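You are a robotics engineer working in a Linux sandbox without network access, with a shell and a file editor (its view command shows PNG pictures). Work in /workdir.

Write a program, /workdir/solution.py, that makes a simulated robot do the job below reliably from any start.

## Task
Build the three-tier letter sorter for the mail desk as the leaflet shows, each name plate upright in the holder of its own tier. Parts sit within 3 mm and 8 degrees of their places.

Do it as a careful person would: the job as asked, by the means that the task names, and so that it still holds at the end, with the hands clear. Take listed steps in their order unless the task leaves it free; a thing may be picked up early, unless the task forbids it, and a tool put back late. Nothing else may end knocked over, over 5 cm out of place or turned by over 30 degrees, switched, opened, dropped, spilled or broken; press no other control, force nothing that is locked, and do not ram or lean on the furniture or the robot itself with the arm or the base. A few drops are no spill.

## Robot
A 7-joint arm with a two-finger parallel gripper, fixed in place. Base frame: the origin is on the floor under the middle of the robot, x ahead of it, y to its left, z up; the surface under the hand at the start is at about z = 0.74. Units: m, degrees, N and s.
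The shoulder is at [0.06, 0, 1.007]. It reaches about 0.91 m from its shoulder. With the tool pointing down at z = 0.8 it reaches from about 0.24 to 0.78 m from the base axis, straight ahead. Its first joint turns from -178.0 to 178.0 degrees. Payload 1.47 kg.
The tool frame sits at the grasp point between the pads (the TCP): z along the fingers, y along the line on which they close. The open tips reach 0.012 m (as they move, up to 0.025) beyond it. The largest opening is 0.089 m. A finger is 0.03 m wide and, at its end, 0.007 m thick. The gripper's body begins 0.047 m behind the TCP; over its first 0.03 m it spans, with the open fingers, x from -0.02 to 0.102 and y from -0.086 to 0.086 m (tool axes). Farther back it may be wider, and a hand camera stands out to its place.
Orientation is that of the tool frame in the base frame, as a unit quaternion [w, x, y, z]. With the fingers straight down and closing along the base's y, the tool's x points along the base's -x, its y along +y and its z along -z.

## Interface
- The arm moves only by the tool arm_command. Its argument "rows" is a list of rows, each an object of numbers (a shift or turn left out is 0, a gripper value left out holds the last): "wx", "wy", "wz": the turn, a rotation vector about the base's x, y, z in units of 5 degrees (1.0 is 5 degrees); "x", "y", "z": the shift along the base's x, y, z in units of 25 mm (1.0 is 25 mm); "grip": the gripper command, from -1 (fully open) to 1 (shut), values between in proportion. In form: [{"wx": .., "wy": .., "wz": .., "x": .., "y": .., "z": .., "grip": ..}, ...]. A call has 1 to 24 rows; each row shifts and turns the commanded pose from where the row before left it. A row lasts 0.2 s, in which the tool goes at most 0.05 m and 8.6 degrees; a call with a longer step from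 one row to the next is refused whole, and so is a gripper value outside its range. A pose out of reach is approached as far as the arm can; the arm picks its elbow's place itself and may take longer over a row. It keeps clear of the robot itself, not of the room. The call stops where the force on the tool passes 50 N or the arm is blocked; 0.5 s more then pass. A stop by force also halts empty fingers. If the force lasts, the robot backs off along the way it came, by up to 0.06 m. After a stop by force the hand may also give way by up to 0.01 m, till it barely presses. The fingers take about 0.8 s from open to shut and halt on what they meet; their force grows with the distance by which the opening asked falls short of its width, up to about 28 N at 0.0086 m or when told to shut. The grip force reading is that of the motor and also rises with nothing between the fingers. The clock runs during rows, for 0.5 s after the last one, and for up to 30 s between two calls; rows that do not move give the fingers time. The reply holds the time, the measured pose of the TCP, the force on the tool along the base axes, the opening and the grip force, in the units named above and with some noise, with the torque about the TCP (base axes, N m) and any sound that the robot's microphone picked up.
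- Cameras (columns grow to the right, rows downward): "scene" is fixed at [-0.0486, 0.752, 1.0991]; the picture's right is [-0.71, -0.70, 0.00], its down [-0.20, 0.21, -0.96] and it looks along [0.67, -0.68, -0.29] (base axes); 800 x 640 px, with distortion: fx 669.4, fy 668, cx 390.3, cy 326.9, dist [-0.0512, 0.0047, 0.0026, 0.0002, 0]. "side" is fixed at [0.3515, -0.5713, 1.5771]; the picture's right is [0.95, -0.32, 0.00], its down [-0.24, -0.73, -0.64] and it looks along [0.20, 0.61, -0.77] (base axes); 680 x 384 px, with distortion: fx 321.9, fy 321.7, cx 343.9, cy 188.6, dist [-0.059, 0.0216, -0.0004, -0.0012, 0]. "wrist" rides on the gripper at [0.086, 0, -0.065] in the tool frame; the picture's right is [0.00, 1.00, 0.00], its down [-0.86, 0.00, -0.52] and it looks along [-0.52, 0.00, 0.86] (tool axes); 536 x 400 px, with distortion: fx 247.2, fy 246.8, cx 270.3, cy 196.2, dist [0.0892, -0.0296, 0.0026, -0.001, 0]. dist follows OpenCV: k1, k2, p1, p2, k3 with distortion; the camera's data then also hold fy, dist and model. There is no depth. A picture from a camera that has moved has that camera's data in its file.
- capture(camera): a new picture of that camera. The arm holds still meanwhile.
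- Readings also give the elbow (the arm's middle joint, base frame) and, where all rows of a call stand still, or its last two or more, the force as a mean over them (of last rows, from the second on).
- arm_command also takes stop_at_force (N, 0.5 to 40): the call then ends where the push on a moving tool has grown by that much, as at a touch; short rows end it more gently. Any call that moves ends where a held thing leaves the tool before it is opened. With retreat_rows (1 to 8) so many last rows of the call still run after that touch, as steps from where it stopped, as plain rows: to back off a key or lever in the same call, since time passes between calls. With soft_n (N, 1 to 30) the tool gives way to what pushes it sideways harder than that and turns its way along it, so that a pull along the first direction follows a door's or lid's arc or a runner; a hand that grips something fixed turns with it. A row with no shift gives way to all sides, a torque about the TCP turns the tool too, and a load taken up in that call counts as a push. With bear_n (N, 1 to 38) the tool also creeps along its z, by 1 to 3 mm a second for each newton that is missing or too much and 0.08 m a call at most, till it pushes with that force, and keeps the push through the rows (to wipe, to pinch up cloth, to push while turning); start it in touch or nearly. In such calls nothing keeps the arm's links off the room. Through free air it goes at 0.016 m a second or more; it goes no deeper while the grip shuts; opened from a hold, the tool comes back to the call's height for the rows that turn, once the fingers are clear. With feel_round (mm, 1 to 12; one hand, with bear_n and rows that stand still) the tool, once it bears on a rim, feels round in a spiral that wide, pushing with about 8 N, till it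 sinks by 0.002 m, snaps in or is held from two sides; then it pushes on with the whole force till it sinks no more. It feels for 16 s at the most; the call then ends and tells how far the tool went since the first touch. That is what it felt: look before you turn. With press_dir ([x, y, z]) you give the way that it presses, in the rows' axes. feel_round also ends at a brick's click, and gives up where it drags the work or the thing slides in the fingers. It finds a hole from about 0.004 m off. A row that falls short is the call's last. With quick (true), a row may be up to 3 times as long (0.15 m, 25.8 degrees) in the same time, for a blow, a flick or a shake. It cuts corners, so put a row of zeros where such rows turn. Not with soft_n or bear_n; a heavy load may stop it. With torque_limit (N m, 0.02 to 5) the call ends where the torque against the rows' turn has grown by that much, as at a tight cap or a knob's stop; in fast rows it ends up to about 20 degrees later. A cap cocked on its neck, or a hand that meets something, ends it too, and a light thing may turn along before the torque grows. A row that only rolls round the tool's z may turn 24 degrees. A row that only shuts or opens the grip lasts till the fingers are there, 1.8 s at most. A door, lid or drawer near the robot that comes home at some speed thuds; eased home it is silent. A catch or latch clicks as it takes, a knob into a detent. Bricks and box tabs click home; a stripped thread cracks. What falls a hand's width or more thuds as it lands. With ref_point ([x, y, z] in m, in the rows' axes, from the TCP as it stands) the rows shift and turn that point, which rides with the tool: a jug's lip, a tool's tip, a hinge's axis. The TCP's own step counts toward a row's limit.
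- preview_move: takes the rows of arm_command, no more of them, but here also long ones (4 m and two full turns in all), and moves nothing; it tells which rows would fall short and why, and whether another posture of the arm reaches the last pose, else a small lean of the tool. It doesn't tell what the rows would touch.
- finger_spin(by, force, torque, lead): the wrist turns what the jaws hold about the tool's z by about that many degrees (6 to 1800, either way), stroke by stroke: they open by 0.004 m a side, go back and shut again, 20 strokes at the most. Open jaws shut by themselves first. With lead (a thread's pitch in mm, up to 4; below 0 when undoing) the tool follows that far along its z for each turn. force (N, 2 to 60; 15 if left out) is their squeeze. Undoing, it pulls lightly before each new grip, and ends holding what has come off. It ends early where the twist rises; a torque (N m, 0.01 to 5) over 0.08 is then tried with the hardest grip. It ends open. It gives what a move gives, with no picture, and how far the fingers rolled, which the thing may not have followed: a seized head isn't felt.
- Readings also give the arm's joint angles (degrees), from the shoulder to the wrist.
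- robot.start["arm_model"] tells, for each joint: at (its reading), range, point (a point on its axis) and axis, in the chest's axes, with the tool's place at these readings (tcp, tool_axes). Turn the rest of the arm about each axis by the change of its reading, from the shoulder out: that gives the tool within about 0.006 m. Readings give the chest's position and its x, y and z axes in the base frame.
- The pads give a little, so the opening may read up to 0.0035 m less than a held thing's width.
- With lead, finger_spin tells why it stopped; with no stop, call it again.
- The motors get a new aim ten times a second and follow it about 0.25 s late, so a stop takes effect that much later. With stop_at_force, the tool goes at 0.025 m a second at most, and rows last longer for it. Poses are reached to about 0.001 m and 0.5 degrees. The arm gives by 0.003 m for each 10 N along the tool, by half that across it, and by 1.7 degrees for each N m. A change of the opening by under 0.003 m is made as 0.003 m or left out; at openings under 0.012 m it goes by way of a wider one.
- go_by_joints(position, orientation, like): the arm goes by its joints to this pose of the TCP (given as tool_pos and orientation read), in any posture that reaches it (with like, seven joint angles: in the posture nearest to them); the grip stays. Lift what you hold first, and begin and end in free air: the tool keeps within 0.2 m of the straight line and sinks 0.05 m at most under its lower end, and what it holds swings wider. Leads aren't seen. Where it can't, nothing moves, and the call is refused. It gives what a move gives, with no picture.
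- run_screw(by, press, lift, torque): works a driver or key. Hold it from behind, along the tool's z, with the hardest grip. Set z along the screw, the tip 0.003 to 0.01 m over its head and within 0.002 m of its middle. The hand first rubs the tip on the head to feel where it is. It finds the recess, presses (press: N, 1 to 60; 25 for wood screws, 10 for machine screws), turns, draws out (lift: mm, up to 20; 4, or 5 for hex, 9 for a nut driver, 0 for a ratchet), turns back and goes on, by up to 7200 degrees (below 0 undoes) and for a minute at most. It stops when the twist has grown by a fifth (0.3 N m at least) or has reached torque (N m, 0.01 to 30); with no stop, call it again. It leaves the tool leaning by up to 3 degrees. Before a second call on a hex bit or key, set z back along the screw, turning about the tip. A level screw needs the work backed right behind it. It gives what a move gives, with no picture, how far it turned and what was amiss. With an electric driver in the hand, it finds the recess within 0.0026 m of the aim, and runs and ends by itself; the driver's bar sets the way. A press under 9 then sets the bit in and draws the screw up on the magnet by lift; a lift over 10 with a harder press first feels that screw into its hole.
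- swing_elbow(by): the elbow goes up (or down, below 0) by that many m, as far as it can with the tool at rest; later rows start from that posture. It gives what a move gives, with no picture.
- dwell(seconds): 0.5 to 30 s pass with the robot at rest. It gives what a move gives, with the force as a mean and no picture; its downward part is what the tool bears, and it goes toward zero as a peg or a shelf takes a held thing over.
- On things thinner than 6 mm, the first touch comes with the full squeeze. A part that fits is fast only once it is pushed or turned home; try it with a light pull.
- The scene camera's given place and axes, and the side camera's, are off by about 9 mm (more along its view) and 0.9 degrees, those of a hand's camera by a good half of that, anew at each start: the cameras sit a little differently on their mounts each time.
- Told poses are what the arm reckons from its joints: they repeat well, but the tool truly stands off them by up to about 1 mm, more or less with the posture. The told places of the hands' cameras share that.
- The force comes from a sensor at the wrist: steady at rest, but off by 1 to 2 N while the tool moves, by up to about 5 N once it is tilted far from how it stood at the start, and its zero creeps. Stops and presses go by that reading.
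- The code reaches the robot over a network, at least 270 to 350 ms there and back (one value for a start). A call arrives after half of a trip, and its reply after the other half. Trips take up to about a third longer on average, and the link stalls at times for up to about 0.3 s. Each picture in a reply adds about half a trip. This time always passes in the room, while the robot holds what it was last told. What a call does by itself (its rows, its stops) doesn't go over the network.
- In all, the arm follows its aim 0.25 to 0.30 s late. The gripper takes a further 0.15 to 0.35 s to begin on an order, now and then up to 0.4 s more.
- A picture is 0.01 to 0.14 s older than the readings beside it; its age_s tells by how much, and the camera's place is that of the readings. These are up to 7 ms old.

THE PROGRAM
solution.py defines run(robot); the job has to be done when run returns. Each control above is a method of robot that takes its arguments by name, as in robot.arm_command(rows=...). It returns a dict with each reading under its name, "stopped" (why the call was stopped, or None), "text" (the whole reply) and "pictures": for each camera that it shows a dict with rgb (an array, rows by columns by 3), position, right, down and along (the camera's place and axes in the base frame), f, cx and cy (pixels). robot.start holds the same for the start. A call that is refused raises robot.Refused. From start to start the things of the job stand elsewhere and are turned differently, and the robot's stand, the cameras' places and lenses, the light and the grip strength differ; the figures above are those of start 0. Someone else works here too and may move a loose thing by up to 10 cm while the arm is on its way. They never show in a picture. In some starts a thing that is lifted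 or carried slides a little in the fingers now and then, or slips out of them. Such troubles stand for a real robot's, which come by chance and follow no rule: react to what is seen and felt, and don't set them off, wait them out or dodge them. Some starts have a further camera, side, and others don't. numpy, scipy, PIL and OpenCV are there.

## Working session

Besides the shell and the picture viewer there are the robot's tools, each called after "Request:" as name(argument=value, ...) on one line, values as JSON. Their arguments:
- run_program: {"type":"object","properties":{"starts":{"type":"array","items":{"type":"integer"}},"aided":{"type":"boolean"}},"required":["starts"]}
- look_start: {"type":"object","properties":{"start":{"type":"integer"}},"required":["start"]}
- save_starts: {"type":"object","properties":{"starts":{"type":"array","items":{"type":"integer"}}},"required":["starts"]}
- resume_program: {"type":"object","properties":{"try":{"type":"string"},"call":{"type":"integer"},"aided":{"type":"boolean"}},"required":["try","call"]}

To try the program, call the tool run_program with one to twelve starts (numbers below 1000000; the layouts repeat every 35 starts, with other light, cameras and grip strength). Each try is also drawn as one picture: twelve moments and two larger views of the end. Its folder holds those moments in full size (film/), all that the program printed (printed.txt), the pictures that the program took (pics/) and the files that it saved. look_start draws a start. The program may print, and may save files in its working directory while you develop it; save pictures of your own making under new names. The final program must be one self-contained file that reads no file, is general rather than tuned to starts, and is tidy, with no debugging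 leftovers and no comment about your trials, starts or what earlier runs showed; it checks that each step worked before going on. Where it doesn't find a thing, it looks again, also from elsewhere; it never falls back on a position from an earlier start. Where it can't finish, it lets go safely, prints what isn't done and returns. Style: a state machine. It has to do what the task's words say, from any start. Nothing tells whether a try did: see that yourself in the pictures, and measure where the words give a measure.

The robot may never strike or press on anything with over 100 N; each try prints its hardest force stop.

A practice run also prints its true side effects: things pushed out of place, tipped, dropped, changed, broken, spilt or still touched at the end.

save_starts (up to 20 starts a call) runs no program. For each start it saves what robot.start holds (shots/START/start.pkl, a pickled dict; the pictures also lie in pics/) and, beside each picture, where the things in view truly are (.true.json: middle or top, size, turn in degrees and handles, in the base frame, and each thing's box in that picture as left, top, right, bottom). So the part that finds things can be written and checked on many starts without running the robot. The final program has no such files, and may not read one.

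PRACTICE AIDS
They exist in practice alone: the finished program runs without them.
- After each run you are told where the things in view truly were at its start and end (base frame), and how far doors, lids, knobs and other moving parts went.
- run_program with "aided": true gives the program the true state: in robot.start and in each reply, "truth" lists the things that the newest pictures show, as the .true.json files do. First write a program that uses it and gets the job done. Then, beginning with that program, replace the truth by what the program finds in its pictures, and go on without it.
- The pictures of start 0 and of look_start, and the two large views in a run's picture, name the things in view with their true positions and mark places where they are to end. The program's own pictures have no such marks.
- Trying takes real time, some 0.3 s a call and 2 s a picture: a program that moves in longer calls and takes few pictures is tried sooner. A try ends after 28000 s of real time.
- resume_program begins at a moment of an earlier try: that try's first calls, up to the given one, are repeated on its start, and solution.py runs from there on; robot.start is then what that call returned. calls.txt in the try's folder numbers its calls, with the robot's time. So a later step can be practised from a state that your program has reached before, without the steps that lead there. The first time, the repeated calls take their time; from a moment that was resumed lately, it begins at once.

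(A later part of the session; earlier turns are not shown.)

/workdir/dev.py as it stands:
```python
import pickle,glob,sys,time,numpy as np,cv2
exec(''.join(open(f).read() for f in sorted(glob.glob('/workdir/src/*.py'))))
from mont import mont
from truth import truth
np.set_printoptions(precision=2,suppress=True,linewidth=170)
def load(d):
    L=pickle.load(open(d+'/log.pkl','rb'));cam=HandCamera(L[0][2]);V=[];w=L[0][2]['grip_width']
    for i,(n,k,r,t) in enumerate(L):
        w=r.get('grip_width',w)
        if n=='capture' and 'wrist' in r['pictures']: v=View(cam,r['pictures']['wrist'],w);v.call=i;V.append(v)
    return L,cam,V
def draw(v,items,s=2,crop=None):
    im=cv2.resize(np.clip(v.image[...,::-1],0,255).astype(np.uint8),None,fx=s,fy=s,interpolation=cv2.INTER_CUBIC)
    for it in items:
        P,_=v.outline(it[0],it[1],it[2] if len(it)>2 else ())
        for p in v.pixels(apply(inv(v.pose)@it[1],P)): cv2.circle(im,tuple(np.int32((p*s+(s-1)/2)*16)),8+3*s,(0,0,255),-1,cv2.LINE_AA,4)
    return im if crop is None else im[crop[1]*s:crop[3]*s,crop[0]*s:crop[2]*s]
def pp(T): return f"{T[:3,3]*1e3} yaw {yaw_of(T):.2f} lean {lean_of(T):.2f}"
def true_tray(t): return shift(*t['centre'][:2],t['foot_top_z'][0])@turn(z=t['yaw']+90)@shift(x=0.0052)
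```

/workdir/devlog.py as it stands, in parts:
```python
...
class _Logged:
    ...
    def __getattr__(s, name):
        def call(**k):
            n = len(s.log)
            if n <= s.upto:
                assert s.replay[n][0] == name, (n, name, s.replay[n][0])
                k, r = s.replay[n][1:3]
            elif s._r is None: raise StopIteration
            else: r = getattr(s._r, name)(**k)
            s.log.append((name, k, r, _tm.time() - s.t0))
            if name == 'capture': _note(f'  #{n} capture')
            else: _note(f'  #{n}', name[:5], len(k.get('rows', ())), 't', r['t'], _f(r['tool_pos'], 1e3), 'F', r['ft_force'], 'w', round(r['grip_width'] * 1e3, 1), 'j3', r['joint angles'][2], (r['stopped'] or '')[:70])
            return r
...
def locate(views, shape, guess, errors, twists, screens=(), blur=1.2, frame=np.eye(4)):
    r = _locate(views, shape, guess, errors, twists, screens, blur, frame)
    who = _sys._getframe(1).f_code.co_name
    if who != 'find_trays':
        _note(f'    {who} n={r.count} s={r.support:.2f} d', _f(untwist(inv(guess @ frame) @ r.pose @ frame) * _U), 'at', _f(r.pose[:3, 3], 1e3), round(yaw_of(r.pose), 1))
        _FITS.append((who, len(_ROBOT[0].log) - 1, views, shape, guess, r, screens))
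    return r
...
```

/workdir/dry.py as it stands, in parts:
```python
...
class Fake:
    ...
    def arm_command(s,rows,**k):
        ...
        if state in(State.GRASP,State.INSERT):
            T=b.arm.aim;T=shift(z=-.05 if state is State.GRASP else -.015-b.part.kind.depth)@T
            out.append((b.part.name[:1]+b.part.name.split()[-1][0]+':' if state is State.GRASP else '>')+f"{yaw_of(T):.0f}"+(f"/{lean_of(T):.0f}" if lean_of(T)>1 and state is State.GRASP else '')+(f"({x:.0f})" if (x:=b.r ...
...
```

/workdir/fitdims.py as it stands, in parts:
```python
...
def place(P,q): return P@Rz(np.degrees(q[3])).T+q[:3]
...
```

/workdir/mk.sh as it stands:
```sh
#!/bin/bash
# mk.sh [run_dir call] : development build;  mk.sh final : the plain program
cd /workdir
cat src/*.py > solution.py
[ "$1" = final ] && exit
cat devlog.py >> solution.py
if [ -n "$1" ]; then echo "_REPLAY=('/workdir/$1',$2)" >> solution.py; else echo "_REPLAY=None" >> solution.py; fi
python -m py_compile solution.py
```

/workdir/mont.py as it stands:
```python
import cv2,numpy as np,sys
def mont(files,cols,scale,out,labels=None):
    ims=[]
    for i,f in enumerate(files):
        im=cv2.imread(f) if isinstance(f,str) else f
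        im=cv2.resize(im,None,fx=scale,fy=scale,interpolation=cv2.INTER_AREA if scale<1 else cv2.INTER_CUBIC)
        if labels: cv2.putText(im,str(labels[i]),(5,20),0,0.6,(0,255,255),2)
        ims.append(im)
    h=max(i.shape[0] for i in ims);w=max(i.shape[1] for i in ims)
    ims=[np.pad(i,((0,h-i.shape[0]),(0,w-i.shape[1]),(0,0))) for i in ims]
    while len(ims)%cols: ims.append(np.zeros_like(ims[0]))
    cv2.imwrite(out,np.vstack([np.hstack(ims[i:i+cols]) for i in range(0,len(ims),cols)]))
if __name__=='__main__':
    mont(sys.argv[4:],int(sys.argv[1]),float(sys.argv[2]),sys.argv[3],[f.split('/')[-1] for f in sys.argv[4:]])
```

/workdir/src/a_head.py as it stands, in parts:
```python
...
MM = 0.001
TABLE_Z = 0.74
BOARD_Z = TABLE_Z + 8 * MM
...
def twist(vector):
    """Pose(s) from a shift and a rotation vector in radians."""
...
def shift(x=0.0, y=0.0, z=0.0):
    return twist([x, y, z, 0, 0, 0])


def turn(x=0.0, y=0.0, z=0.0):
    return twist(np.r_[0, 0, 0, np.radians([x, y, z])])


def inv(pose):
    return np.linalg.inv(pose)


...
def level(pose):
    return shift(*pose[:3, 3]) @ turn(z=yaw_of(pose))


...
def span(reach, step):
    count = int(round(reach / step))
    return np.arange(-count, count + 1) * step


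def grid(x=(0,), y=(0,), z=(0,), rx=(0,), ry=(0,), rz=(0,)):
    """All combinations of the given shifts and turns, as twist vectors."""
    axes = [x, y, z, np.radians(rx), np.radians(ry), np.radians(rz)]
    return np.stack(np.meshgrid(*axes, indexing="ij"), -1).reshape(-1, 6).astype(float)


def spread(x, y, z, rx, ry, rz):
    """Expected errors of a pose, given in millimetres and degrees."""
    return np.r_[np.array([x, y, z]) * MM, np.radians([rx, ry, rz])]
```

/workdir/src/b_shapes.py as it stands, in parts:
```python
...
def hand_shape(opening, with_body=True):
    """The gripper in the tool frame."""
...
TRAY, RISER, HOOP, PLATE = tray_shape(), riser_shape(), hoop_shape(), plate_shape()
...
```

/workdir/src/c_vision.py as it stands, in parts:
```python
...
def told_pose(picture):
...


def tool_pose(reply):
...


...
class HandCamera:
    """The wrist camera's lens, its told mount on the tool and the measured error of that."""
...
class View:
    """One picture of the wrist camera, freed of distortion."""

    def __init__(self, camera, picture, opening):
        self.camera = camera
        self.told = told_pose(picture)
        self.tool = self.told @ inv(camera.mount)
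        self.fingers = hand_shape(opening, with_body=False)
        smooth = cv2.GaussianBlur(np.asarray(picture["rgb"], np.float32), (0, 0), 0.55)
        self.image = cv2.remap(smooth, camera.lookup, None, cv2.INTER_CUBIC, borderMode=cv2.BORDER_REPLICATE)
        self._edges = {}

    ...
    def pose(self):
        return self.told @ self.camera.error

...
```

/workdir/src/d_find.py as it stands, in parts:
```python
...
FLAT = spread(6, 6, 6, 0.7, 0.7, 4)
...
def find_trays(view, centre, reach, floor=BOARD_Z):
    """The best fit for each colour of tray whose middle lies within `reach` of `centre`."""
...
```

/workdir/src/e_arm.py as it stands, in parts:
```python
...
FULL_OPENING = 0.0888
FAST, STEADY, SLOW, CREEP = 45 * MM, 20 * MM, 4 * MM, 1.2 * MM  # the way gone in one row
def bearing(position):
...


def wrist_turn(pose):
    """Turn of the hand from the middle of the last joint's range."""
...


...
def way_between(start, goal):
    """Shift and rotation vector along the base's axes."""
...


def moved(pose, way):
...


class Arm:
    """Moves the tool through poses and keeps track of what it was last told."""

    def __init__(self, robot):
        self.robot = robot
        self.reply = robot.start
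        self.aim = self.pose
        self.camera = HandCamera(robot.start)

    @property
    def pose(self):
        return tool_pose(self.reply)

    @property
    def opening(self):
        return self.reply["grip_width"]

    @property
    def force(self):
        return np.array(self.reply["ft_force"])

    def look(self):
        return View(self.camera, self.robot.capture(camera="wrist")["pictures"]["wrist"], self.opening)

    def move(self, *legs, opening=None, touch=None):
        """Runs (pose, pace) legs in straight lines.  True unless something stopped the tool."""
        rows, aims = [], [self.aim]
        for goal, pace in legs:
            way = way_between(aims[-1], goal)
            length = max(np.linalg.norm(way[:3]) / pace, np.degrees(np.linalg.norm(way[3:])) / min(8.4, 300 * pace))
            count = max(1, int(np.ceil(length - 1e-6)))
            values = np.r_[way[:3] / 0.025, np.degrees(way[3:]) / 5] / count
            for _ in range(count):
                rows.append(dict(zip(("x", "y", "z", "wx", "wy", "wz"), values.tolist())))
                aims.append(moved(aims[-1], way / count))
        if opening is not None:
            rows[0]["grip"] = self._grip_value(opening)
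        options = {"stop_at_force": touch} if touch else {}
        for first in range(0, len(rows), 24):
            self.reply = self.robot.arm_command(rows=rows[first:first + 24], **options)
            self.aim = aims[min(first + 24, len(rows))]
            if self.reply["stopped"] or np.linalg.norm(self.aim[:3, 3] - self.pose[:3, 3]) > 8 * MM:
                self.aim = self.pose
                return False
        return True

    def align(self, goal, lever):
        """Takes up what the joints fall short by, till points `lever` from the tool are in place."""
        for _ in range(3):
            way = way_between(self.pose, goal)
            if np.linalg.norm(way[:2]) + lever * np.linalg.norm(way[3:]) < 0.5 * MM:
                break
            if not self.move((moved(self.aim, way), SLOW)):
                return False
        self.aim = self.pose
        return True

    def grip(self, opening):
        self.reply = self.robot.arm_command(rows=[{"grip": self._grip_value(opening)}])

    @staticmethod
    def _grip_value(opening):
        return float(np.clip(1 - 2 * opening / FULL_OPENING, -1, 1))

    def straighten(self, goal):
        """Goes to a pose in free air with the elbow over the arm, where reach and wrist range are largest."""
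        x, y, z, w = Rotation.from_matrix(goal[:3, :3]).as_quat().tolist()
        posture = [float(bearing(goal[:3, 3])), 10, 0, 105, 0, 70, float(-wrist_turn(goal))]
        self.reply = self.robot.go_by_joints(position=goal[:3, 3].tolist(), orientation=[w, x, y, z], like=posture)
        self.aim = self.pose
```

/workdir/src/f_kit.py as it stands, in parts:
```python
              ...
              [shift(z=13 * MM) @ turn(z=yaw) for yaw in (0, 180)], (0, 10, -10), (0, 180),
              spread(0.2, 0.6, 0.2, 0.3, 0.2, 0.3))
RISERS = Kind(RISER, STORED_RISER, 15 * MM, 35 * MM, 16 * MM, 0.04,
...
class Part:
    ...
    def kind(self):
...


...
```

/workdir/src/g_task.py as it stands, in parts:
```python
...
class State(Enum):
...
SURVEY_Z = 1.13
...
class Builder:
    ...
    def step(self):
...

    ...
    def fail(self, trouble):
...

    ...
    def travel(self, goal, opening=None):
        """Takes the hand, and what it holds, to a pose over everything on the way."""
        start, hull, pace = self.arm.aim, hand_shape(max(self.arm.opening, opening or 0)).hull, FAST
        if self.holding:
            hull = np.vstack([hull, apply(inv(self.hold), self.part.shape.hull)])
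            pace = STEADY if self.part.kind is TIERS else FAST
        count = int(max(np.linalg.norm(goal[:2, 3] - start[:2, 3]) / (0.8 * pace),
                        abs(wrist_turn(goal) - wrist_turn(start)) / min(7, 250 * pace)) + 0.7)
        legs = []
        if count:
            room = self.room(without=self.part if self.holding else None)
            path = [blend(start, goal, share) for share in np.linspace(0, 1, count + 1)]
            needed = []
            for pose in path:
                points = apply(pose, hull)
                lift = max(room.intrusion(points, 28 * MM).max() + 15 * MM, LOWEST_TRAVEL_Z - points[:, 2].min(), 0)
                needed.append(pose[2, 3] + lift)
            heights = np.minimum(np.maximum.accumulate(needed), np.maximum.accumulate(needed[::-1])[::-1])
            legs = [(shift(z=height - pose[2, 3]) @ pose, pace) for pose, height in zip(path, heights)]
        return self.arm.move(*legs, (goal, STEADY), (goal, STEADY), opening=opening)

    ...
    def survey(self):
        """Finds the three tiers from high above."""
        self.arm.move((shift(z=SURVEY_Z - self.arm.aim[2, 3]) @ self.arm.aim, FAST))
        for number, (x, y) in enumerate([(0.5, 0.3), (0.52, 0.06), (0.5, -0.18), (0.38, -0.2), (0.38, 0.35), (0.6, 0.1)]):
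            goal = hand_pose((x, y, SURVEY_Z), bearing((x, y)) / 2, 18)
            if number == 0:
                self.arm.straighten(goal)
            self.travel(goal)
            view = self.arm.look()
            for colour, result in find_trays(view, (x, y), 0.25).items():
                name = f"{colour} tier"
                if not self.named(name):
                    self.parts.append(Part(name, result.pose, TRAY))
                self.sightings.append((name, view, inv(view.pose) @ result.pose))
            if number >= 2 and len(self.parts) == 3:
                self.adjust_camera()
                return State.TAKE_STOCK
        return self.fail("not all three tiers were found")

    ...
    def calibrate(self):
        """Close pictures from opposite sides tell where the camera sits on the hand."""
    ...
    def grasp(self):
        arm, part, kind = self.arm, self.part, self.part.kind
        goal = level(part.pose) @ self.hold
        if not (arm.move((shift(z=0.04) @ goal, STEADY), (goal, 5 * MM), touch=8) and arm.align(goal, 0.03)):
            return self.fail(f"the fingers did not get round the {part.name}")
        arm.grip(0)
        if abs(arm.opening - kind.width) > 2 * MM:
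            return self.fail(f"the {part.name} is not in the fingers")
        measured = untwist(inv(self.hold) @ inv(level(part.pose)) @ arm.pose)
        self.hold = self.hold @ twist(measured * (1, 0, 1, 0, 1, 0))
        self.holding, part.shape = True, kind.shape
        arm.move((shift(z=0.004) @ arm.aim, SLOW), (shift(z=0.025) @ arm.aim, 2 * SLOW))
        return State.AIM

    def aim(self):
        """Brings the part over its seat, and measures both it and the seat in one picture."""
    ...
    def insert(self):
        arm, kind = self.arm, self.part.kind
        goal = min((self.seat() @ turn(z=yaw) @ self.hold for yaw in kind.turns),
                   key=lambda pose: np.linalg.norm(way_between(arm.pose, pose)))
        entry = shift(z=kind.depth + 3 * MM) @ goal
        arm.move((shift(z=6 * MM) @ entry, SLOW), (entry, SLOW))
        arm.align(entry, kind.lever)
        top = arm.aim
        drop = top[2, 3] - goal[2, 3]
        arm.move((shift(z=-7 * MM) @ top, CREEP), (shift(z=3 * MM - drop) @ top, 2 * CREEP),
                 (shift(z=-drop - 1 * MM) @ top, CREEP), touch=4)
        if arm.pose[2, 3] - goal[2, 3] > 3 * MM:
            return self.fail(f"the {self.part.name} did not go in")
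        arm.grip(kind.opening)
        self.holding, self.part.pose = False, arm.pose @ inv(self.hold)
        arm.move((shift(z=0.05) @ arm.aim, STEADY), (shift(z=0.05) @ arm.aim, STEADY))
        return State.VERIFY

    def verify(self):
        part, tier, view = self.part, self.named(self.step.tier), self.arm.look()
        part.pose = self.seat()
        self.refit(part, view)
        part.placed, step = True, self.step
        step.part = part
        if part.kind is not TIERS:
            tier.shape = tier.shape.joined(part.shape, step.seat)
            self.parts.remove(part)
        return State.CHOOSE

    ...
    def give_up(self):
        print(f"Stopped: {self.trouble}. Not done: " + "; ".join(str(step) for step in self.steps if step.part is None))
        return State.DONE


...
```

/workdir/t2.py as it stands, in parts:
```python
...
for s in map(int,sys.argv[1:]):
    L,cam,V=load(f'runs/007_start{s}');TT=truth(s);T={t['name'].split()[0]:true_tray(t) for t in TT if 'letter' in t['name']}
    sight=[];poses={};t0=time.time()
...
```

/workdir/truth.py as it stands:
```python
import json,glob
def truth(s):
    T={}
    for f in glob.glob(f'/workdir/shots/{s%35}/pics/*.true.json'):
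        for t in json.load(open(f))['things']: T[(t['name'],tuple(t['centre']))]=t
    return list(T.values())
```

```bash
cd /workdir; cat > t4.py <<'E'
from dev import *
NOM=shift(.086,0,-.065)@turn(y=-31.2)@turn(z=90)
X=[];Y=[];CC=[]
for s in (0,4,11,13,19):
    L,cam,V=load(f'runs/007_start{s}');TT=truth(s);T={t['name'].split()[0]:true_tray(t) for t in TT if 'letter' in t['name']}
    sight=[];poses={}
    for v in V:
        last=[r for _,_,r,_ in L[:v.call] if 'tool_pos' in r][-1]
        v.d=(v.told@inv(NOM))[:3,3]-last['tool_pos'];v.o=v.told.copy()
    print(s,np.array([v.d for v in V]).T*1e3)
    for v in V[:2]:
        for c,f in find_trays(v,(0.5,v.pose[1,3]),0.3).items():
            sight.append((c,v,inv(v.pose)@f.pose));poses[c]=level(f.pose);poses[c][2,3]=TABLE_Z if c=='black' else BOARD_Z
    for i,v in enumerate(V[2:]):
        poses=calibrate(cam,sight,poses)
        c='white' if i<2 else 'blue'
        f=locate([v],TRAY,poses[c],FLAT,grid(span(.006,.002),span(.006,.002),span(.006,.003)));sight.append((c,v,inv(v.pose)@f.pose))
    poses=calibrate(cam,sight,poses)
    for c in('white','blue'):
        X.append(np.mean([v.d for n,v,_ in sight if n==c],0)*1e3);Y.append((poses[c]-T[c])[:3,3]*1e3);print('   ',c,X[-1],Y[-1])
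X=np.array(X);Y=np.array(Y)
print([np.polyfit(X[:,i],Y[:,i],1) for i in range(3)])
E
python t4.py
```

```text
0 [[-0.04 -0.2  -0.9  -0.82 -1.51 -0.78 -0.37 -0.61]
 [ 0.08 -0.15 -0.19  0.41  0.53 -0.04  0.2  -0.11]
 [ 0.21  0.14  0.26  0.04 -0.1   0.02  0.51  0.1 ]]
    white [-0.64  0.02  0.15] [-1.43 -0.05 -0.05]
    blue [-0.66  0.13  0.15] [-0.69 -0.17 -0.1 ]
4 [[ 1.26  1.15  0.76  1.23  1.07  1.11  0.65  1.1 ]
 [ 0.28 -0.01  0.04  0.87 -0.32  0.54  0.4   0.05]
 [-0.09  0.23 -0.33  0.16 -0.93  0.34 -0.05 -0.26]]
    white [1.05 0.3  0.02] [ 1.58  1.14 -0.11]
    blue [ 1.04  0.19 -0.2 ] [ 0.07  1.45 -0.45]
11 [[ 1.35  1.33  1.24  1.54  1.7   2.32  1.27  1.13]
 [ 0.13  0.18 -0.25 -0.09 -0.49 -1.13 -0.   -0.19]
 [ 0.26  0.14  0.31  0.25  0.74 -0.07  0.15  0.15]]
    white [ 1.36 -0.01  0.24] [1.41 0.53 0.87]
    blue [ 1.56 -0.34  0.24] [0.85 0.08 0.71]
13 [[ 1.28  0.56  0.24  1.18  0.32  0.87  0.26  0.88]
 [ 0.09 -0.44 -1.01  0.36  0.33  0.07  0.15 -0.36]
 [ 0.06 -0.32 -0.42 -0.24  0.01 -0.97 -0.09 -0.19]]
    white [ 0.66 -0.36 -0.33] [ 1.75 -0.86  0.13]
    blue [ 0.72  0.06 -0.24] [0.92 0.57 0.16]
19 [[ 1.42  1.18  0.93  1.6   0.7   1.34  1.16  1.11]
 [ 0.08 -0.22 -0.41  0.24 -0.13 -0.38  0.38 -0.62]
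 [ 0.05 -0.02 -0.27  0.34 -0.82 -0.03  0.34  0.32]]
    white [ 1.24 -0.13  0.02] [ 1.31 -0.54  0.75]
    blue [ 1.14 -0.13 -0.03] [ 1.24 -0.59  0.29]
[array([ 1.08, -0.11]), array([2.63, 0.23]), array([1.  , 0.22])]
```

```bash
cd /workdir; cat > t5.py <<'E'
from dev import *
L=pickle.load(open(sys.argv[1]+'/log.pkl','rb'));aim=tool_pose(L[0][2])
for i,(n,k,r,t) in enumerate(L):
    if n=='go_by_joints': 
        w,x,y,z=k['orientation'];aim=twist(np.r_[k['position'],Rotation.from_quat([x,y,z,w]).as_rotvec()])
    if n!='arm_command':continue
    a0=aim
    for q in k['rows']: aim=moved(aim,np.r_[[q.get(a,0)*.025 for a in'xyz'],np.radians([q.get('w'+a,0)*5 for a in'xyz'])])
    if r['stopped']: aim=tool_pose(r)
    U=np.array([1e3,1e3,1e3,57.3,57.3,57.3])
    if i>=int(sys.argv[2]) and i<=int(sys.argv[3]):print(i,len(k['rows']),'step',np.round(way_between(a0,aim)*U,1),'res',np.round(way_between(aim,tool_pose(r))*U,2))
E
python t5.py runs/009_start39 17 71
```

```text
17 12 step [  59.3 -324.4 -113.   -12.    -0.9   -8.7] res [ 1.46 -1.76 -0.89  0.25 -0.19 -0.02]
19 24 step [   2.1  -22.2    0.4    0.     0.  -165.6] res [ 1.98 -2.13 -1.36 -0.13 -0.25 -0.13]
20 4 step [  0.2  -1.9   0.   -0.    0.  -14.4] res [ 1.1  -2.9  -1.39 -0.17 -0.05  0.06]
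22 24 step [-135.5  294.9  -12.    -0.     0.   124. ] res [ 1.22 -3.05 -0.33 -0.33 -0.14  0.19]
23 13 step [-64.8 141.   -5.7   0.    0.   55.9] res [ 0.94 -3.27 -0.51 -0.23 -0.19 -0.02]
25 9 step [  0.7   0.  -49.9   0.    0.   -0.6] res [ 1.9  -3.31 -0.88 -0.23 -0.03 -0.08]
26 1 step [-1.6  3.2  0.7  0.4  0.1  0.1] res [ 2.3  -3.42  0.24  0.09  0.13 -0.14]
27 1 step [-0.4  0.1 -1.1 -0.3 -0.2  0.1] res [ 1.01 -3.32  0.07  0.17 -0.11 -0.03]
28 1 step [ 1.3 -0.1  0.2 -0.1  0.2 -0.1] res [ 1.01 -3.73 -0.41  0.09 -0.03  0.07]
29 1 step [ 0.  0.  0.  0. -0.  0.] res [ 1.01 -3.83 -0.21  0.01 -0.11  0.07]
30 4 step [ 0.  0. 25.  0. -0.  0.] res [ 0.81 -3.73 -0.01  0.01 -0.11 -0.09]
31 18 step [ 103.1 -423.9   -4.5   -0.1   -0.1    0.8] res [ 1.53 -3.44 -0.27 -0.23 -0.19  0.08]
33 10 step [-31.3   0.2 -11.5   0.   -0.1   0.1] res [ 1.56 -3.52 -0.78 -0.25  0.06 -0.05]
34 1 step [-0.6 -0.2  0.4  0.3 -0.1  0.1] res [ 1.11 -3.01 -0.75 -0.01 -0.09  0.33]
35 1 step [ 0.4 -0.5 -0.  -0.2  0.1 -0.4] res [ 1.77 -3.1  -0.61  0.14 -0.15  0.21]
36 1 step [-0.7  0.1 -0.1 -0.2  0.1  0.1] res [ 1.52 -2.68 -0.28 -0.2  -0.22  0.1 ]
37 11 step [  0.    0.  -13.3  -0.    0.    0. ] res [ 1.82 -2.58 -0.25 -0.2  -0.22  0.1 ]
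38 1 step [ 0.  0.  0. -0. -0. -0.] res [ 1.82 -2.58 -0.25 -0.12 -0.14  0.1 ]
39 4 step [ 0.  0. 50. -0.  0.  0.] res [ 1.42 -3.18 -0.25 -0.12 -0.14  0.1 ]
41 19 step [ 25.1 433.8  20.9   0.5  -0.1 -60.2] res [ 1.94 -3.71 -0.42  0.15  0.18  0.01]
43 9 step [ -0.6  -0.3 -50.4  -0.   -0.    0. ] res [ 1.81 -3.58 -0.35  0.18  0.07  0.01]
44 1 step [-0.3  0.9  0.1 -0.5 -0.   0.1] res [ 2.49 -3.27 -0.52  0.12  0.29 -0.09]
45 1 step [-0.7 -0.3  0.2  0.1 -0.2  0.1] res [ 1.88 -3.76 -0.79 -0.04  0.01 -0.18]
46 1 step [0.6 0.5 0.3 0.2 0.3 0.1] res [ 1.57 -3.25 -0.06 -0.1   0.23  0.2 ]
47 1 step [ 0.  0.  0. -0. -0.  0.] res [ 2.27 -3.45  0.14 -0.1   0.23  0.2 ]
48 4 step [ 0.  0. 25.  0.  0.  0.] res [ 2.17 -3.15  0.04 -0.1   0.23  0.2 ]
49 15 step [ 167.6 -361.2   21.    -0.    -0.    29.8] res [ 1.4  -3.32  0.15  0.09  0.08 -0.08]
51 10 step [ 18.5  23.4 -12.5  -0.1   0.   -0. ] res [ 1.57 -2.78  0.29  0.17  0.04 -0.09]
52 1 step [-0.  -0.5 -0.3 -0.4  0.1  0.3] res [ 1.37 -3.3  -0.56  0.02  0.16  0.02]
53 1 step [ 0.2  0.5  0.9  0.2 -0.1 -0.1] res [ 1.37 -2.63 -0.32 -0.13  0.28  0.3 ]
54 1 step [-0.  -0.7 -0.2  0.2 -0.1 -0.3] res [ 1.28 -3.35 -0.17 -0.29  0.39 -0.1 ]
55 14 step [  0.    0.  -20.1   0.   -0.   -0. ] res [ 1.58 -3.75  0.58  0.14  0.11  0.  ]
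56 1 step [ 0.  0.  0. -0. -0. -0.] res [ 1.28 -3.65 -0.02  0.14  0.11  0.  ]
57 4 step [ 0.  0. 50.  0. -0. -0.] res [ 1.38 -3.55 -0.12  0.14  0.11  0.  ]
59 13 step [-130.1  338.5  -13.7    0.3   -0.4  -29.7] res [ 1.48 -3.81  0.09 -0.04  0.01  0.03]
61 9 step [ -0.7  -0.5 -50.7  -0.   -0.    0. ] res [ 1.48 -3.11 -0.15 -0.04  0.01  0.03]
62 1 step [-0.2 -0.2 -0.  -0.   0.5 -0.1] res [ 1.48 -3.08 -0.43  0.1  -0.07  0.16]
63 1 step [ 0.  0.  0. -0.  0. -0.] res [ 1.28 -4.18 -0.43  0.1  -0.07  0.16]
64 4 step [ 0.  0. 25.  0. -0.  0.] res [ 1.88 -3.98 -0.13  0.1  -0.07  0.16]
65 19 step [ 111.5 -504.1   21.3   -0.2   -0.   -90. ] res [ 0.68 -3.64 -0.2   0.07 -0.02 -0.08]
67 10 step [ 21.9 -21.6 -13.3   0.2  -0.    0.1] res [ 1.   -3.52 -0.56 -0.1  -0.01 -0.12]
68 1 step [ 0.5  0.4  0.1  0.  -0.1  0.3] res [ 0.62 -2.95 -0.39 -0.14  0.07  0.1 ]
69 1 step [ 0.4 -0.6 -0.2  0.  -0.1 -0.2] res [ 1.14 -3.79 -0.23 -0.17  0.15  0.23]
70 1 step [-0.5  0.8 -0.2  0.  -0.1 -0.1] res [ 0.86 -3.43 -0.36  0.25  0.1  -0.06]
71 14 step [ 1.  -3.5 -5.1  0.2  0.1 -0.2] res [ 0.  0.  0. -0.  0. -0.]
```

```bash
cd /workdir; python - <<'E'
p='src/c_vision.py';s=open(p).read()
s=s.replace('''    def __init__(self, camera, picture, opening):
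        self.camera = camera
        self.told = told_pose(picture)
        self.tool = self.told @ inv(camera.mount)
        self.fingers = hand_shape(opening, with_body=False)
''','''    def __init__(self, camera, picture, readings):
        self.camera = camera
        self.tool = told_pose(picture) @ inv(camera.mount)
        self.tool[:3, 3] = readings["tool_pos"]
        self.fingers = hand_shape(readings["grip_width"], with_body=False)
''').replace("return self.told @ self.camera.error","return self.tool @ self.camera.mount @ self.camera.error")
open(p,'w').write(s)
p='src/e_arm.py';s=open(p).read()
i=s.index('class Arm:')
s=s[:i]+'''class Arm:
    """Moves the tool through poses and keeps its latest readings."""

    def __init__(self, robot):
        self.robot = robot
        self.reply = robot.start
        self.camera = HandCamera(robot.start)

    @property
    def pose(self):
        return tool_pose(self.reply)

    @property
    def opening(self):
        return self.reply["grip_width"]

    @property
    def force(self):
        return np.array(self.reply["ft_force"])

    def look(self):
        return View(self.camera, self.robot.capture(camera="wrist")["pictures"]["wrist"], self.reply)

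    def move(self, *legs, opening=None, touch=None):
        """Runs (pose, pace) legs in straight lines.  True unless something stopped the tool."""
        rows, aims = [], [self.pose]
        for goal, pace in legs:
            way = way_between(aims[-1], goal)
            length = max(np.linalg.norm(way[:3]) / pace, np.degrees(np.linalg.norm(way[3:])) / min(8.4, 300 * pace))
            count = max(1, int(np.ceil(length - 1e-6)))
            values = np.r_[way[:3] / 0.025, np.degrees(way[3:]) / 5] / count
            for _ in range(count):
                rows.append(dict(zip(("x", "y", "z", "wx", "wy", "wz"), values.tolist())))
                aims.append(moved(aims[-1], way / count))
        if opening is not None:
            rows[0]["grip"] = self._grip_value(opening)
        options = {"stop_at_force": touch} if touch else {}
        for first in range(0, len(rows), 24):
            self.reply = self.robot.arm_command(rows=rows[first:first + 24], **options)
            short = np.linalg.norm(aims[min(first + 24, len(rows))][:3, 3] - self.pose[:3, 3])
            if self.reply["stopped"] or short > 8 * MM:
                return False
        return True

    def rise(self, *stages, **options):
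        """Goes straight up or down through (height over the present pose, pace) stages."""
        return self.move(*((shift(z=height) @ self.pose, pace) for height, pace in stages), **options)

    def align(self, goal, lever, tolerance):
        """Takes up what the joints fall short by, till points `lever` from the tool are in place.

        Short steps overshoot, since the joints stick and slip, so each is asked for only in part.
        """
        for _ in range(4):
            way = way_between(self.pose, goal)
            off, turned = np.linalg.norm(way[:2]), lever * np.linalg.norm(way[3:])
            if max(off, turned) < tolerance:
                break
            way[:2] *= max(0.5, 1 - 0.4 * MM / max(off, 0.1 * MM))
            way[2] *= abs(way[2]) > MM
            way[3:] *= 0.7 * (turned > tolerance)
            self.move((moved(self.pose, way), SLOW), (moved(self.pose, way), SLOW))

    def grip(self, opening):
        self.reply = self.robot.arm_command(rows=[{"grip": self._grip_value(opening)}])

    @staticmethod
    def _grip_value(opening):
        return float(np.clip(1 - 2 * opening / FULL_OPENING, -1, 1))

    def straighten(self, goal):
        """Goes to a pose in free air with the elbow over the arm, where reach and wrist range are largest."""
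        x, y, z, w = Rotation.from_matrix(goal[:3, :3]).as_quat().tolist()
        posture = [float(bearing(goal[:3, 3])), 10, 0, 105, 0, 70, float(-wrist_turn(goal))]
        self.reply = self.robot.go_by_joints(position=goal[:3, 3].tolist(), orientation=[w, x, y, z], like=posture)


'''
open(p,'w').write(s)
p='src/g_task.py';s=open(p).read()
s=s.replace("self.arm.move((shift(z=SURVEY_Z - self.arm.aim[2, 3]) @ self.arm.aim, FAST))","self.arm.rise((SURVEY_Z - self.arm.pose[2, 3], FAST))")
s=s.replace("start, hull, pace = self.arm.aim,","start, hull, pace = self.arm.pose,")
s=s.replace('''        if not (arm.move((shift(z=0.04) @ goal, STEADY), (goal, 5 * MM), touch=8) and arm.align(goal, 0.03)):
            return self.fail(f"the fingers did not get round the {part.name}")
''','''        if not arm.move((shift(z=0.04) @ goal, STEADY), (goal, 5 * MM), touch=8):
            return self.fail(f"the fingers did not get round the {part.name}")
        arm.align(goal, 0.03, 1 * MM)
''')
s=s.replace("arm.move((shift(z=0.004) @ arm.aim, SLOW), (shift(z=0.025) @ arm.aim, 2 * SLOW))","arm.rise((4 * MM, SLOW), (25 * MM, 2 * SLOW))")
s=s.replace('''        arm.align(entry, kind.lever)
        top = arm.aim
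        drop = top[2, 3] - goal[2, 3]
        arm.move((shift(z=-7 * MM) @ top, CREEP), (shift(z=3 * MM - drop) @ top, 2 * CREEP),
                 (shift(z=-drop - 1 * MM) @ top, CREEP), touch=4)
        if arm.pose[2, 3] - goal[2, 3] > 3 * MM:
            return self.fail(f"the {self.part.name} did not go in")
''','''        arm.align(entry, kind.lever, 0.5 * MM)
        drop = arm.pose[2, 3] - goal[2, 3]
        arm.rise((-7 * MM, CREEP), (3 * MM - drop, 2 * CREEP), (-drop - 1 * MM, CREEP), touch=4)
        if arm.pose[2, 3] - goal[2, 3] > 3 * MM:
            self.attempts += 1
            arm.rise((entry[2, 3] + 0.012 - arm.pose[2, 3], SLOW))
            return State.AIM if self.attempts < 4 else self.fail(f"the {self.part.name} did not go in")
''')
s=s.replace("arm.move((shift(z=0.05) @ arm.aim, STEADY), (shift(z=0.05) @ arm.aim, STEADY))","arm.rise((0.05, STEADY), (0.05, STEADY))")
s=s.replace('''        part.placed, step = True, self.step
''','''        part.placed, step, self.attempts = True, self.step, 0
''')
s=s.replace('''"; ".join(str(step) for step in self.steps if step.part is None))''','''f"{self.step} and all that follows it.")''')
open(p,'w').write(s)
p='src/f_kit.py';s=open(p).read()
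s=s.replace("spread(0.2, 0.6, 0.2, 0.3, 0.2, 0.3)","spread(0.2, 0.4, 0.2, 0.1, 0.2, 0.05)")
open(p,'w').write(s)
E
sed -i 's/T=b.arm.aim/T=b.arm.pose/' dry.py; sed -i "s/w=r.get('grip_width',w)/w=r if 'grip_width' in r else w/" dev.py; python dry.py 3; ./mk.sh
```

```text
3 16 t364 cpu3 r41 w81 rp:90>90 rr:-0>60 rr:30>-60 rr:30/10>30 rr:30/20>-0 bt:0>0 yp:90>90 rr:-0>30 rr:-30>-30 rr:-30>30 rr:-30>0 wt:0>0 gp:-90>90 hh:-90>0 hh:90>-0
```

Request:
run_program(starts=[38,39], aided=true)

```text
start 38: the program ran to its end; ended at 124 s after 52 calls; force stops 0; side effects: sorter plate0 is still touched; picture: runs/010_start38/film.png
truly, at the start (base frame, m): black letter tier middle [0.518, 0.057, 0.76], turned -90.0 degrees; blue letter tier middle [0.527, 0.314, 0.768], turned -90.0 degrees; tier riser middle [0.455, 0.488, 0.786], turned -90.0 degrees; tier riser middle [0.51, 0.488, 0.786], turned -90.0 degrees; tier riser middle [0.565, 0.488, 0.786], turned -90.0 degrees; tier riser middle [0.62, 0.488, 0.786], turned -90.0 degrees; carrying hoop middle [0.358, 0.31, 0.781], turned 0.0 degrees; red name plate middle [0.358, 0.478, 0.763], turned -90.0 degrees; yellow name plate middle [0.403, 0.478, 0.763], turned -90.0 degrees; white letter tier middle [0.527, -0.174, 0.768], turned -90.0 degrees; tier riser middle [0.455, -0.348, 0.786], turned -90.0 degrees; tier riser middle [0.51, -0.348, 0.786], turned -90.0 degrees; tier riser middle [0.565, -0.348, 0.786], turned -90.0 degrees; tier riser middle [0.62, -0.348, 0.786], turned -90.0 degrees; carrying hoop middle [0.358, -0.17, 0.781], turned 0.0 degrees; green name plate middle [0.375, -0.338, 0.763], turned -90.0 degrees
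truly, at the end (base frame, m): black letter tier middle [0.518, 0.057, 0.76], turned -90.0 degrees; blue letter tier middle [0.527, 0.314, 0.768], turned -90.0 degrees; tier riser middle [0.455, 0.488, 0.786], turned -90.0 degrees; tier riser middle [0.51, 0.488, 0.786], turned -90.0 degrees; tier riser middle [0.565, 0.488, 0.786], turned -90.0 degrees; tier riser middle [0.62, 0.488, 0.786], turned -90.0 degrees; carrying hoop middle [0.358, 0.31, 0.781], turned 0.0 degrees; red name plate middle [0.398, 0.057, 0.784], turned -89.0 degrees; yellow name plate middle [0.403, 0.478, 0.763], turned -90.0 degrees; white letter tier middle [0.527, -0.174, 0.768], turned -90.0 degrees; tier riser middle [0.455, -0.348, 0.786], turned -90.0 degrees; tier riser middle [0.51, -0.348, 0.786], turned -90.0 degrees; tier riser middle [0.565, -0.348, 0.786], turned -90.0 degrees; tier riser middle [0.62, -0.348, 0.786], turned -90.0 degrees; carrying hoop middle [0.358, -0.17, 0.781], turned 0.0 degrees; green name plate middle [0.375, -0.338, 0.763], turned -90.0 degrees
Stopped: the red plate did not go in. Not done: red plate onto the black tier and all that follows it.

start 39: the program ran to its end; ended at 181 s after 84 calls; force stops 0; side effects: sorter riser1 is still touched; picture: runs/010_start39/film.png
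truly, at the start (base frame, m): black letter tier middle [0.502, 0.004, 0.76], turned -90.0 degrees; blue letter tier middle [0.477, 0.264, 0.768], turned -90.0 degrees; tier riser middle [0.405, 0.438, 0.786], turned -90.0 degrees; tier riser middle [0.46, 0.438, 0.786], turned -90.0 degrees; tier riser middle [0.515, 0.438, 0.786], turned -90.0 degrees; tier riser middle [0.57, 0.438, 0.786], turned -90.0 degrees; carrying hoop middle [0.308, 0.26, 0.781], turned 0.0 degrees; red name plate middle [0.308, 0.428, 0.763], turned -90.0 degrees; yellow name plate middle [0.353, 0.428, 0.763], turned -90.0 degrees; white letter tier middle [0.463, -0.253, 0.768], turned 179.0 degrees; tier riser middle [0.415, -0.412, 0.786], turned -86.0 degrees; tier riser middle [0.47, -0.408, 0.786], turned -86.0 degrees; tier riser middle [0.524, -0.404, 0.786], turned -86.0 degrees; tier riser middle [0.579, -0.4, 0.786], turned -86.0 degrees; carrying hoop middle [0.305, -0.241, 0.781], turned 4.0 degrees; green name plate middle [0.334, -0.407, 0.763], turned -86.0 degrees
truly, at the end (base frame, m): black letter tier middle [0.502, 0.004, 0.76], turned -90.0 degrees; blue letter tier middle [0.477, 0.264, 0.768], turned -90.0 degrees; tier riser middle [0.592, 0.099, 0.8], turned -60.0 degrees; tier riser middle [0.593, -0.09, 0.831], turned -180.0 degrees; tier riser middle [0.515, 0.438, 0.786], turned -90.0 degrees; tier riser middle [0.57, 0.438, 0.786], turned -90.0 degrees; carrying hoop middle [0.308, 0.26, 0.781], turned 0.0 degrees; red name plate middle [0.381, 0.005, 0.759], turned -90.0 degrees; yellow name plate middle [0.353, 0.428, 0.763], turned -90.0 degrees; white letter tier middle [0.463, -0.253, 0.768], turned 179.0 degrees; tier riser middle [0.415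, -0.412, 0.786], turned -86.0 degrees; tier riser middle [0.47, -0.408, 0.786], turned -86.0 degrees; tier riser middle [0.524, -0.404, 0.786], turned -86.0 degrees; tier riser middle [0.579, -0.4, 0.786], turned -86.0 degrees; carrying hoop middle [0.305, -0.241, 0.781], turned 4.0 degrees; green name plate middle [0.334, -0.407, 0.763], turned -86.0 degrees
Stopped: the riser did not go in. Not done: riser onto the black tier and all that follows it.
```

```bash
cd /workdir; sed -n '/^AIM/,$p' runs/010_start38/trace.txt | cut -c1-130; sed -n '/^AIM/,$p' runs/010_start39/trace.txt | cut -c1-130 | grep -v "capture"
```

```text
AIM red plate onto the black tier [after call 27]
  #28 arm_c 18 t 81.0 [427.5  55.7 810.4] F [0.2, 0.0, 0.2] w 2.7 j3 -8.9 
  #29 capture
    aim n=46 s=0.80 d [-0.2  0.2 -0.1 -0.  -0.1 -0. ] at [427.8  55.6 783.7] 90.5
    refit n=168 s=0.72 d [ 1.5 -0.3 -0.  -0.2 -0.2  0.1] at [524.7  56.3 740.2] 0.6
INSERT red plate onto the black tier [after call 29]
  #30 arm_c 10 t 84.5 [399.5  55.9 796.8] F [0.0, 0.1, 0.1] w 2.7 j3 -8.2 
  #31 arm_c 2 t 85.8 [399.5  55.9 797. ] F [-0.1, 0.1, 0.2] w 2.7 j3 -8.2 
  #32 arm_c 2 t 87.1 [399.4  54.6 797.1] F [-0.1, 0.0, 0.1] w 2.7 j3 -8.4 
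  #33 arm_c 2 t 88.5 [399.3  54.7 797.1] F [0.2, 0.0, 0.0] w 2.7 j3 -8.4 
  #34 arm_c 2 t 89.9 [399.5  56.1 797. ] F [0.3, 0.0, -0.3] w 2.7 j3 -8.2 
  #35 arm_c 11 t 91.6 [399.   55.4 794.3] F [-0.3, 0.0, 0.1] w 2.7 j3 -8.3 stopped in row 4: the force on the tool changed by as m
  #36 arm_c 4 t 93.3 [399.1  55.7 810. ] F [0.3, -0.2, 0.0] w 2.7 j3 -8.1 
AIM red plate onto the black tier [after call 36]
  #37 arm_c 7 t 95.6 [429.3  54.9 808.5] F [0.1, 0.2, -0.3] w 2.7 j3 -8.7 
  #38 capture
    aim n=46 s=0.82 d [-0.   0.  -0.  -0.  -0.1 -0. ] at [429.6  54.6 781.8] 90.6
    refit n=165 s=0.72 d [-1.3  0.5 -0.  -0.  -0.1  0. ] at [523.4  56.7 740.2] 0.6
INSERT red plate onto the black tier [after call 38]
  #39 arm_c 10 t 99.1 [398.4  56.4 798.1] F [0.1, 0.0, -0.1] w 2.7 j3 -8.4 
  #40 arm_c 2 t 100.4 [397.6  55.4 797.7] F [0.0, 0.2, -0.1] w 2.7 j3 -8.4 
  #41 arm_c 11 t 102.4 [398.3  55.5 793.5] F [0.0, -0.1, -0.1] w 2.7 j3 -8.4 stopped in row 6: the force on the tool changed by as
  #42 arm_c 5 t 104.4 [398.   55.5 809.6] F [0.1, 0.0, -0.1] w 2.7 j3 -8.3 
AIM red plate onto the black tier [after call 42]
  #43 arm_c 7 t 106.7 [427.8  55.9 809.9] F [0.0, 0.1, 0.3] w 2.7 j3 -8.4 
  #44 capture
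    aim n=44 s=0.83 d [ 0.  -0.  -0.  -0.  -0.1 -0. ] at [428.   55.7 783.2] 90.5
    refit n=166 s=0.73 d [ 1.5 -0.   0.1 -0.2 -0.2 -0. ] at [524.9  56.7 740.3] 0.6
INSERT red plate onto the black tier [after call 44]
  #45 arm_c 10 t 110.3 [399.   56.  796.9] F [-0.1, 0.0, 0.0] w 2.7 j3 -7.9 
  #46 arm_c 11 t 112.2 [399.5  56.3 794.5] F [-0.1, 0.0, 0.4] w 2.7 j3 -7.9 stopped in row 5: the force on the tool changed by as 
  #47 arm_c 4 t 113.9 [399.4  56.3 810. ] F [0.2, -0.2, -0.4] w 2.7 j3 -7.7 
AIM red plate onto the black tier [after call 47]
  #48 arm_c 7 t 116.2 [429.2  55.6 809.5] F [-0.1, -0.2, -0.1] w 2.7 j3 -8.0 
  #49 capture
    aim n=44 s=0.83 d [ 0.  -0.  -0.  -0.  -0.1 -0. ] at [429.6  55.2 782.8] 90.6
    refit n=167 s=0.75 d [-1.5  0.1  0.  -0.1 -0.1  0. ] at [523.4  56.8 740.4] 0.6
INSERT red plate onto the black tier [after call 49]
  #50 arm_c 10 t 119.7 [398.2  55.8 797.5] F [-0.1, -0.1, 0.1] w 2.7 j3 -7.6 
  #51 arm_c 11 t 121.6 [398.2  55.7 793.6] F [0.2, -0.5, 0.0] w 2.7 j3 -7.6 stopped in row 6: the force on the tool changed by as 
  #52 arm_c 5 t 123.6 [397.8  56.  810.5] F [0.1, 0.0, -0.1] w 2.7 j3 -7.5 
GIVE_UP red plate onto the black tier [after call 52]
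AIM red plate onto the black tier [after call 28]
  #29 arm_c 18 t 78.7 [411.7   4.2 809.2] F [-0.1, -0.2, -0.3] w 2.7 j3 -26.2 
    aim n=50 s=0.78 d [-0.2  0.5 -0.1  0.  -0.  -0. ] at [412.2   4.5 782.2] 90.2
    refit n=204 s=0.69 d [ 0.4  0.4  0.6 -0.   0.1  0. ] at [507.1   4.6 740.3] 0.2
INSERT red plate onto the black tier [after call 30]
  #31 arm_c 10 t 82.1 [381.4   3.5 798.8] F [-0.3, -0.3, -0.2] w 2.7 j3 -26.1 
  #32 arm_c 12 t 85.3 [381.3   3.6 785.5] F [0.1, -0.2, 0.0] w 2.7 j3 -26.5 
  #33 arm_c 1 t 86.9 [381.4   3.6 785.6] F [0.1, -0.2, 0.1] w 20.0 j3 -26.5 
  #34 arm_c 4 t 88.6 [381.9   3.5 835.5] F [-0.2, 0.1, 0.0] w 20.0 j3 -24.4 
VERIFY red plate onto the black tier [after call 34]
    refit n=60 s=0.82 d [ 0.6  0.3  0.   0.  -0.  -0.2] at [381.6   4.8 759.4] 90.0
CHOOSE riser onto the black tier [after call 35]
INSPECT riser onto the black tier [after call 35]
  #36 arm_c 19 t 94.0 [405.6 438.8 856.5] F [0.1, -0.2, 0.1] w 34.8 j3 0.4 
    refit n=110 s=0.74 d [-0.5 -0.3 -0.3 -0.  -0.  -0. ] at [404.8 437.6 785.9] -0.0
GRASP riser onto the black tier [after call 37]
  #38 arm_c 9 t 97.4 [404.6 437.1 805.1] F [0.1, -0.3, -0.2] w 34.8 j3 0.6 
  #39 arm_c 1 t 99.0 [404.6 437.1 805.5] F [-0.1, -0.4, 0.1] w 14.9 j3 0.6 
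  #40 arm_c 4 t 100.7 [404.5 437.7 830.8] F [-0.4, -0.1, -0.4] w 14.9 j3 0.8 
AIM riser onto the black tier [after call 40]
  #41 arm_c 15 t 104.5 [571.5  75.3 850.8] F [-0.1, -0.2, -0.5] w 14.9 j3 -8.5 
    aim n=82 s=0.63 d [-0.2  0.5 -0.3  0.1  0.5  0. ] at [572.   75.4 831.4] 30.0
    refit n=316 s=0.74 d [-0.2 -0.5  0.2 -0.   0.1 -0.1] at [506.9   4.2 740.5] 0.1
INSERT riser onto the black tier [after call 42]
  #43 arm_c 10 t 107.9 [592.   98.8 837.8] F [0.0, -0.2, 0.2] w 14.9 j3 -10.2 
  #44 arm_c 2 t 109.1 [591.1  98.9 838.1] F [0.1, -0.1, -0.1] w 14.9 j3 -10.2 
  #45 arm_c 14 t 112.8 [591.2  98.6 819.5] F [-0.7, -0.4, 2.1] w 14.9 j3 -9.8 
  #46 arm_c 1 t 114.4 [591.5  98.5 818.1] F [0.3, -0.1, 0.1] w 34.8 j3 -10.0 
  #47 arm_c 4 t 116.0 [590.9  98.6 869.2] F [0.1, -0.5, -0.4] w 34.8 j3 -10.3 
VERIFY riser onto the black tier [after call 47]
    refit n=83 s=0.78 d [-0.1  0.1 -0.1 -0.   0.  -0. ] at [591.6  98.5 800.2] 0.1
CHOOSE riser onto the black tier [after call 48]
INSPECT riser onto the black tier [after call 48]
  #49 arm_c 13 t 120.2 [460.1 437.9 855.4] F [-0.1, -0.3, 0.2] w 34.8 j3 -4.3 
    refit n=111 s=0.75 d [-0.5 -0.4 -0.5  0.  -0.  -0. ] at [459.7 437.6 785.6] -0.0
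GRASP riser onto the black tier [after call 50]
  #51 arm_c 9 t 123.5 [460.1 437.5 805.8] F [0.2, 0.1, 0.5] w 34.8 j3 -3.6 
  #52 arm_c 1 t 125.1 [459.9 437.1 805.3] F [0.2, 0.2, 0.3] w 14.9 j3 -3.6 
  #53 arm_c 4 t 126.8 [459.6 436.8 830.9] F [-0.3, -0.1, -0.5] w 14.9 j3 -3.7 
AIM riser onto the black tier [after call 53]
  #54 arm_c 19 t 131.4 [572.3 -67.4 850.8] F [-0.3, 0.0, -0.3] w 14.9 j3 -32.3 
    aim n=81 s=0.64 d [-0.2  0.3 -0.2 -0.1  0.5  0. ] at [571.9 -67.6 831.2] -89.8
    refit n=298 s=0.70 d [-0.2 -0.3 -0.6  0.1 -0.   0. ] at [506.6   3.8 739.9] 0.1
INSERT riser onto the black tier [after call 55]
  #56 arm_c 10 t 134.8 [592.  -89.2 838.4] F [0.0, -0.2, -0.3] w 14.9 j3 -30.9 
  #57 arm_c 2 t 136.1 [592.4 -89.4 838.6] F [-0.1, -0.2, -0.2] w 14.9 j3 -30.9 
  #58 arm_c 2 t 137.3 [592.  -90.4 838.7] F [0.1, -0.1, -0.1] w 14.9 j3 -30.9 
  #59 arm_c 14 t 139.8 [592.2 -90.1 832.7] F [-0.3, 0.4, 0.5] w 14.9 j3 -30.6 stopped in row 8: the force on the tool changed by a
  #60 arm_c 5 t 141.6 [592.3 -90.5 850.6] F [0.0, 0.1, -0.3] w 14.9 j3 -31.3 
AIM riser onto the black tier [after call 60]
  #61 arm_c 5 t 143.5 [571.5 -67.6 850.1] F [0.3, 0.2, 0.2] w 14.9 j3 -31.4 
    aim n=82 s=0.67 d [-0.1  0.   0.   0.   0.3 -0. ] at [571.2 -67.6 830.5] -89.9
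    refit n=298 s=0.71 d [ 0.1  0.2 -0.   0.1  0.  -0. ] at [506.7   4.1 739.9] 0.1
INSERT riser onto the black tier [after call 62]
  #63 arm_c 10 t 146.8 [592.7 -90.5 838.2] F [0.1, 0.0, -0.2] w 14.9 j3 -30.0 
  #64 arm_c 2 t 148.1 [592.7 -90.3 838.4] F [-0.1, -0.1, -0.2] w 14.9 j3 -30.0 
  #65 arm_c 14 t 150.5 [592.7 -89.6 832.1] F [-0.8, -0.5, -0.2] w 14.9 j3 -29.6 stopped in row 8: the force on the tool changed by
  #66 arm_c 5 t 152.3 [592.9 -89.7 850.6] F [0.0, 0.1, -0.5] w 14.9 j3 -30.3 
AIM riser onto the black tier [after call 66]
  #67 arm_c 5 t 154.1 [571.3 -68.1 849.6] F [-0.1, -0.1, -0.1] w 14.9 j3 -30.6 
    aim n=81 s=0.68 d [-0.1 -0.   0.  -0.   0.1  0. ] at [570.7 -68.  830. ] -89.8
    refit n=296 s=0.71 d [ 0.   0.1  0.   0.1  0.  -0. ] at [506.7   4.1 739.9] 0.1
INSERT riser onto the black tier [after call 68]
  #69 arm_c 10 t 157.5 [593.3 -89.7 838.6] F [0.0, 0.0, -0.2] w 14.9 j3 -29.5 
  #70 arm_c 2 t 158.7 [592.1 -89.5 838.7] F [0.2, -0.1, -0.1] w 14.9 j3 -29.5 
  #71 arm_c 2 t 159.9 [592.1 -89.5 838.6] F [0.1, 0.0, -0.2] w 14.9 j3 -29.5 
  #72 arm_c 2 t 161.1 [592.1 -89.5 838.6] F [0.1, 0.1, -0.1] w 14.9 j3 -29.5 
  #73 arm_c 2 t 162.4 [592.8 -90.7 838.6] F [-0.2, 0.1, -0.2] w 14.9 j3 -29.5 
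  #74 arm_c 14 t 164.8 [592.9 -90.1 832.5] F [-0.4, 0.4, 0.5] w 14.9 j3 -29.1 stopped in row 8: the force on the tool changed by a
  #75 arm_c 5 t 166.6 [592.3 -91.1 850.5] F [0.0, 0.1, -0.6] w 14.9 j3 -29.8 
AIM riser onto the black tier [after call 75]
  #76 arm_c 5 t 168.4 [571.9 -67.3 850.8] F [-0.2, 0.1, -0.2] w 14.9 j3 -29.8 
    aim n=81 s=0.68 d [-0.1 -0.   0.1  0.   0.1 -0. ] at [571.4 -67.  831.1] -90.2
    refit n=306 s=0.73 d [ 0.2 -0.2  0.1  0.1  0.   0. ] at [506.8   4.  740.1] 0.1
INSERT riser onto the black tier [after call 77]
  #78 arm_c 10 t 171.8 [593.3 -90.6 837.8] F [0.5, 0.0, -0.4] w 14.9 j3 -28.7 
  #79 arm_c 2 t 173.0 [593.3 -90.5 838. ] F [0.3, 0.0, -0.5] w 14.9 j3 -28.7 
  #80 arm_c 2 t 174.2 [592.1 -90.3 838.2] F [0.0, -0.1, -0.4] w 14.9 j3 -28.7 
  #81 arm_c 2 t 175.4 [593.3 -90.4 838.4] F [0.5, 0.1, -0.7] w 14.9 j3 -28.7 
  #82 arm_c 2 t 176.6 [592.1 -90.1 838.1] F [-0.2, -0.1, -0.5] w 14.9 j3 -28.7 
  #83 arm_c 14 t 179.0 [592.5 -90.1 832.4] F [-0.6, 0.3, 0.1] w 14.9 j3 -28.4 stopped in row 8: the force on the tool changed by a
  #84 arm_c 5 t 180.9 [592.4 -90.1 850.1] F [0.0, 0.3, -0.2] w 14.9 j3 -29.0 
GIVE_UP riser onto the black tier [after call 84]
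```

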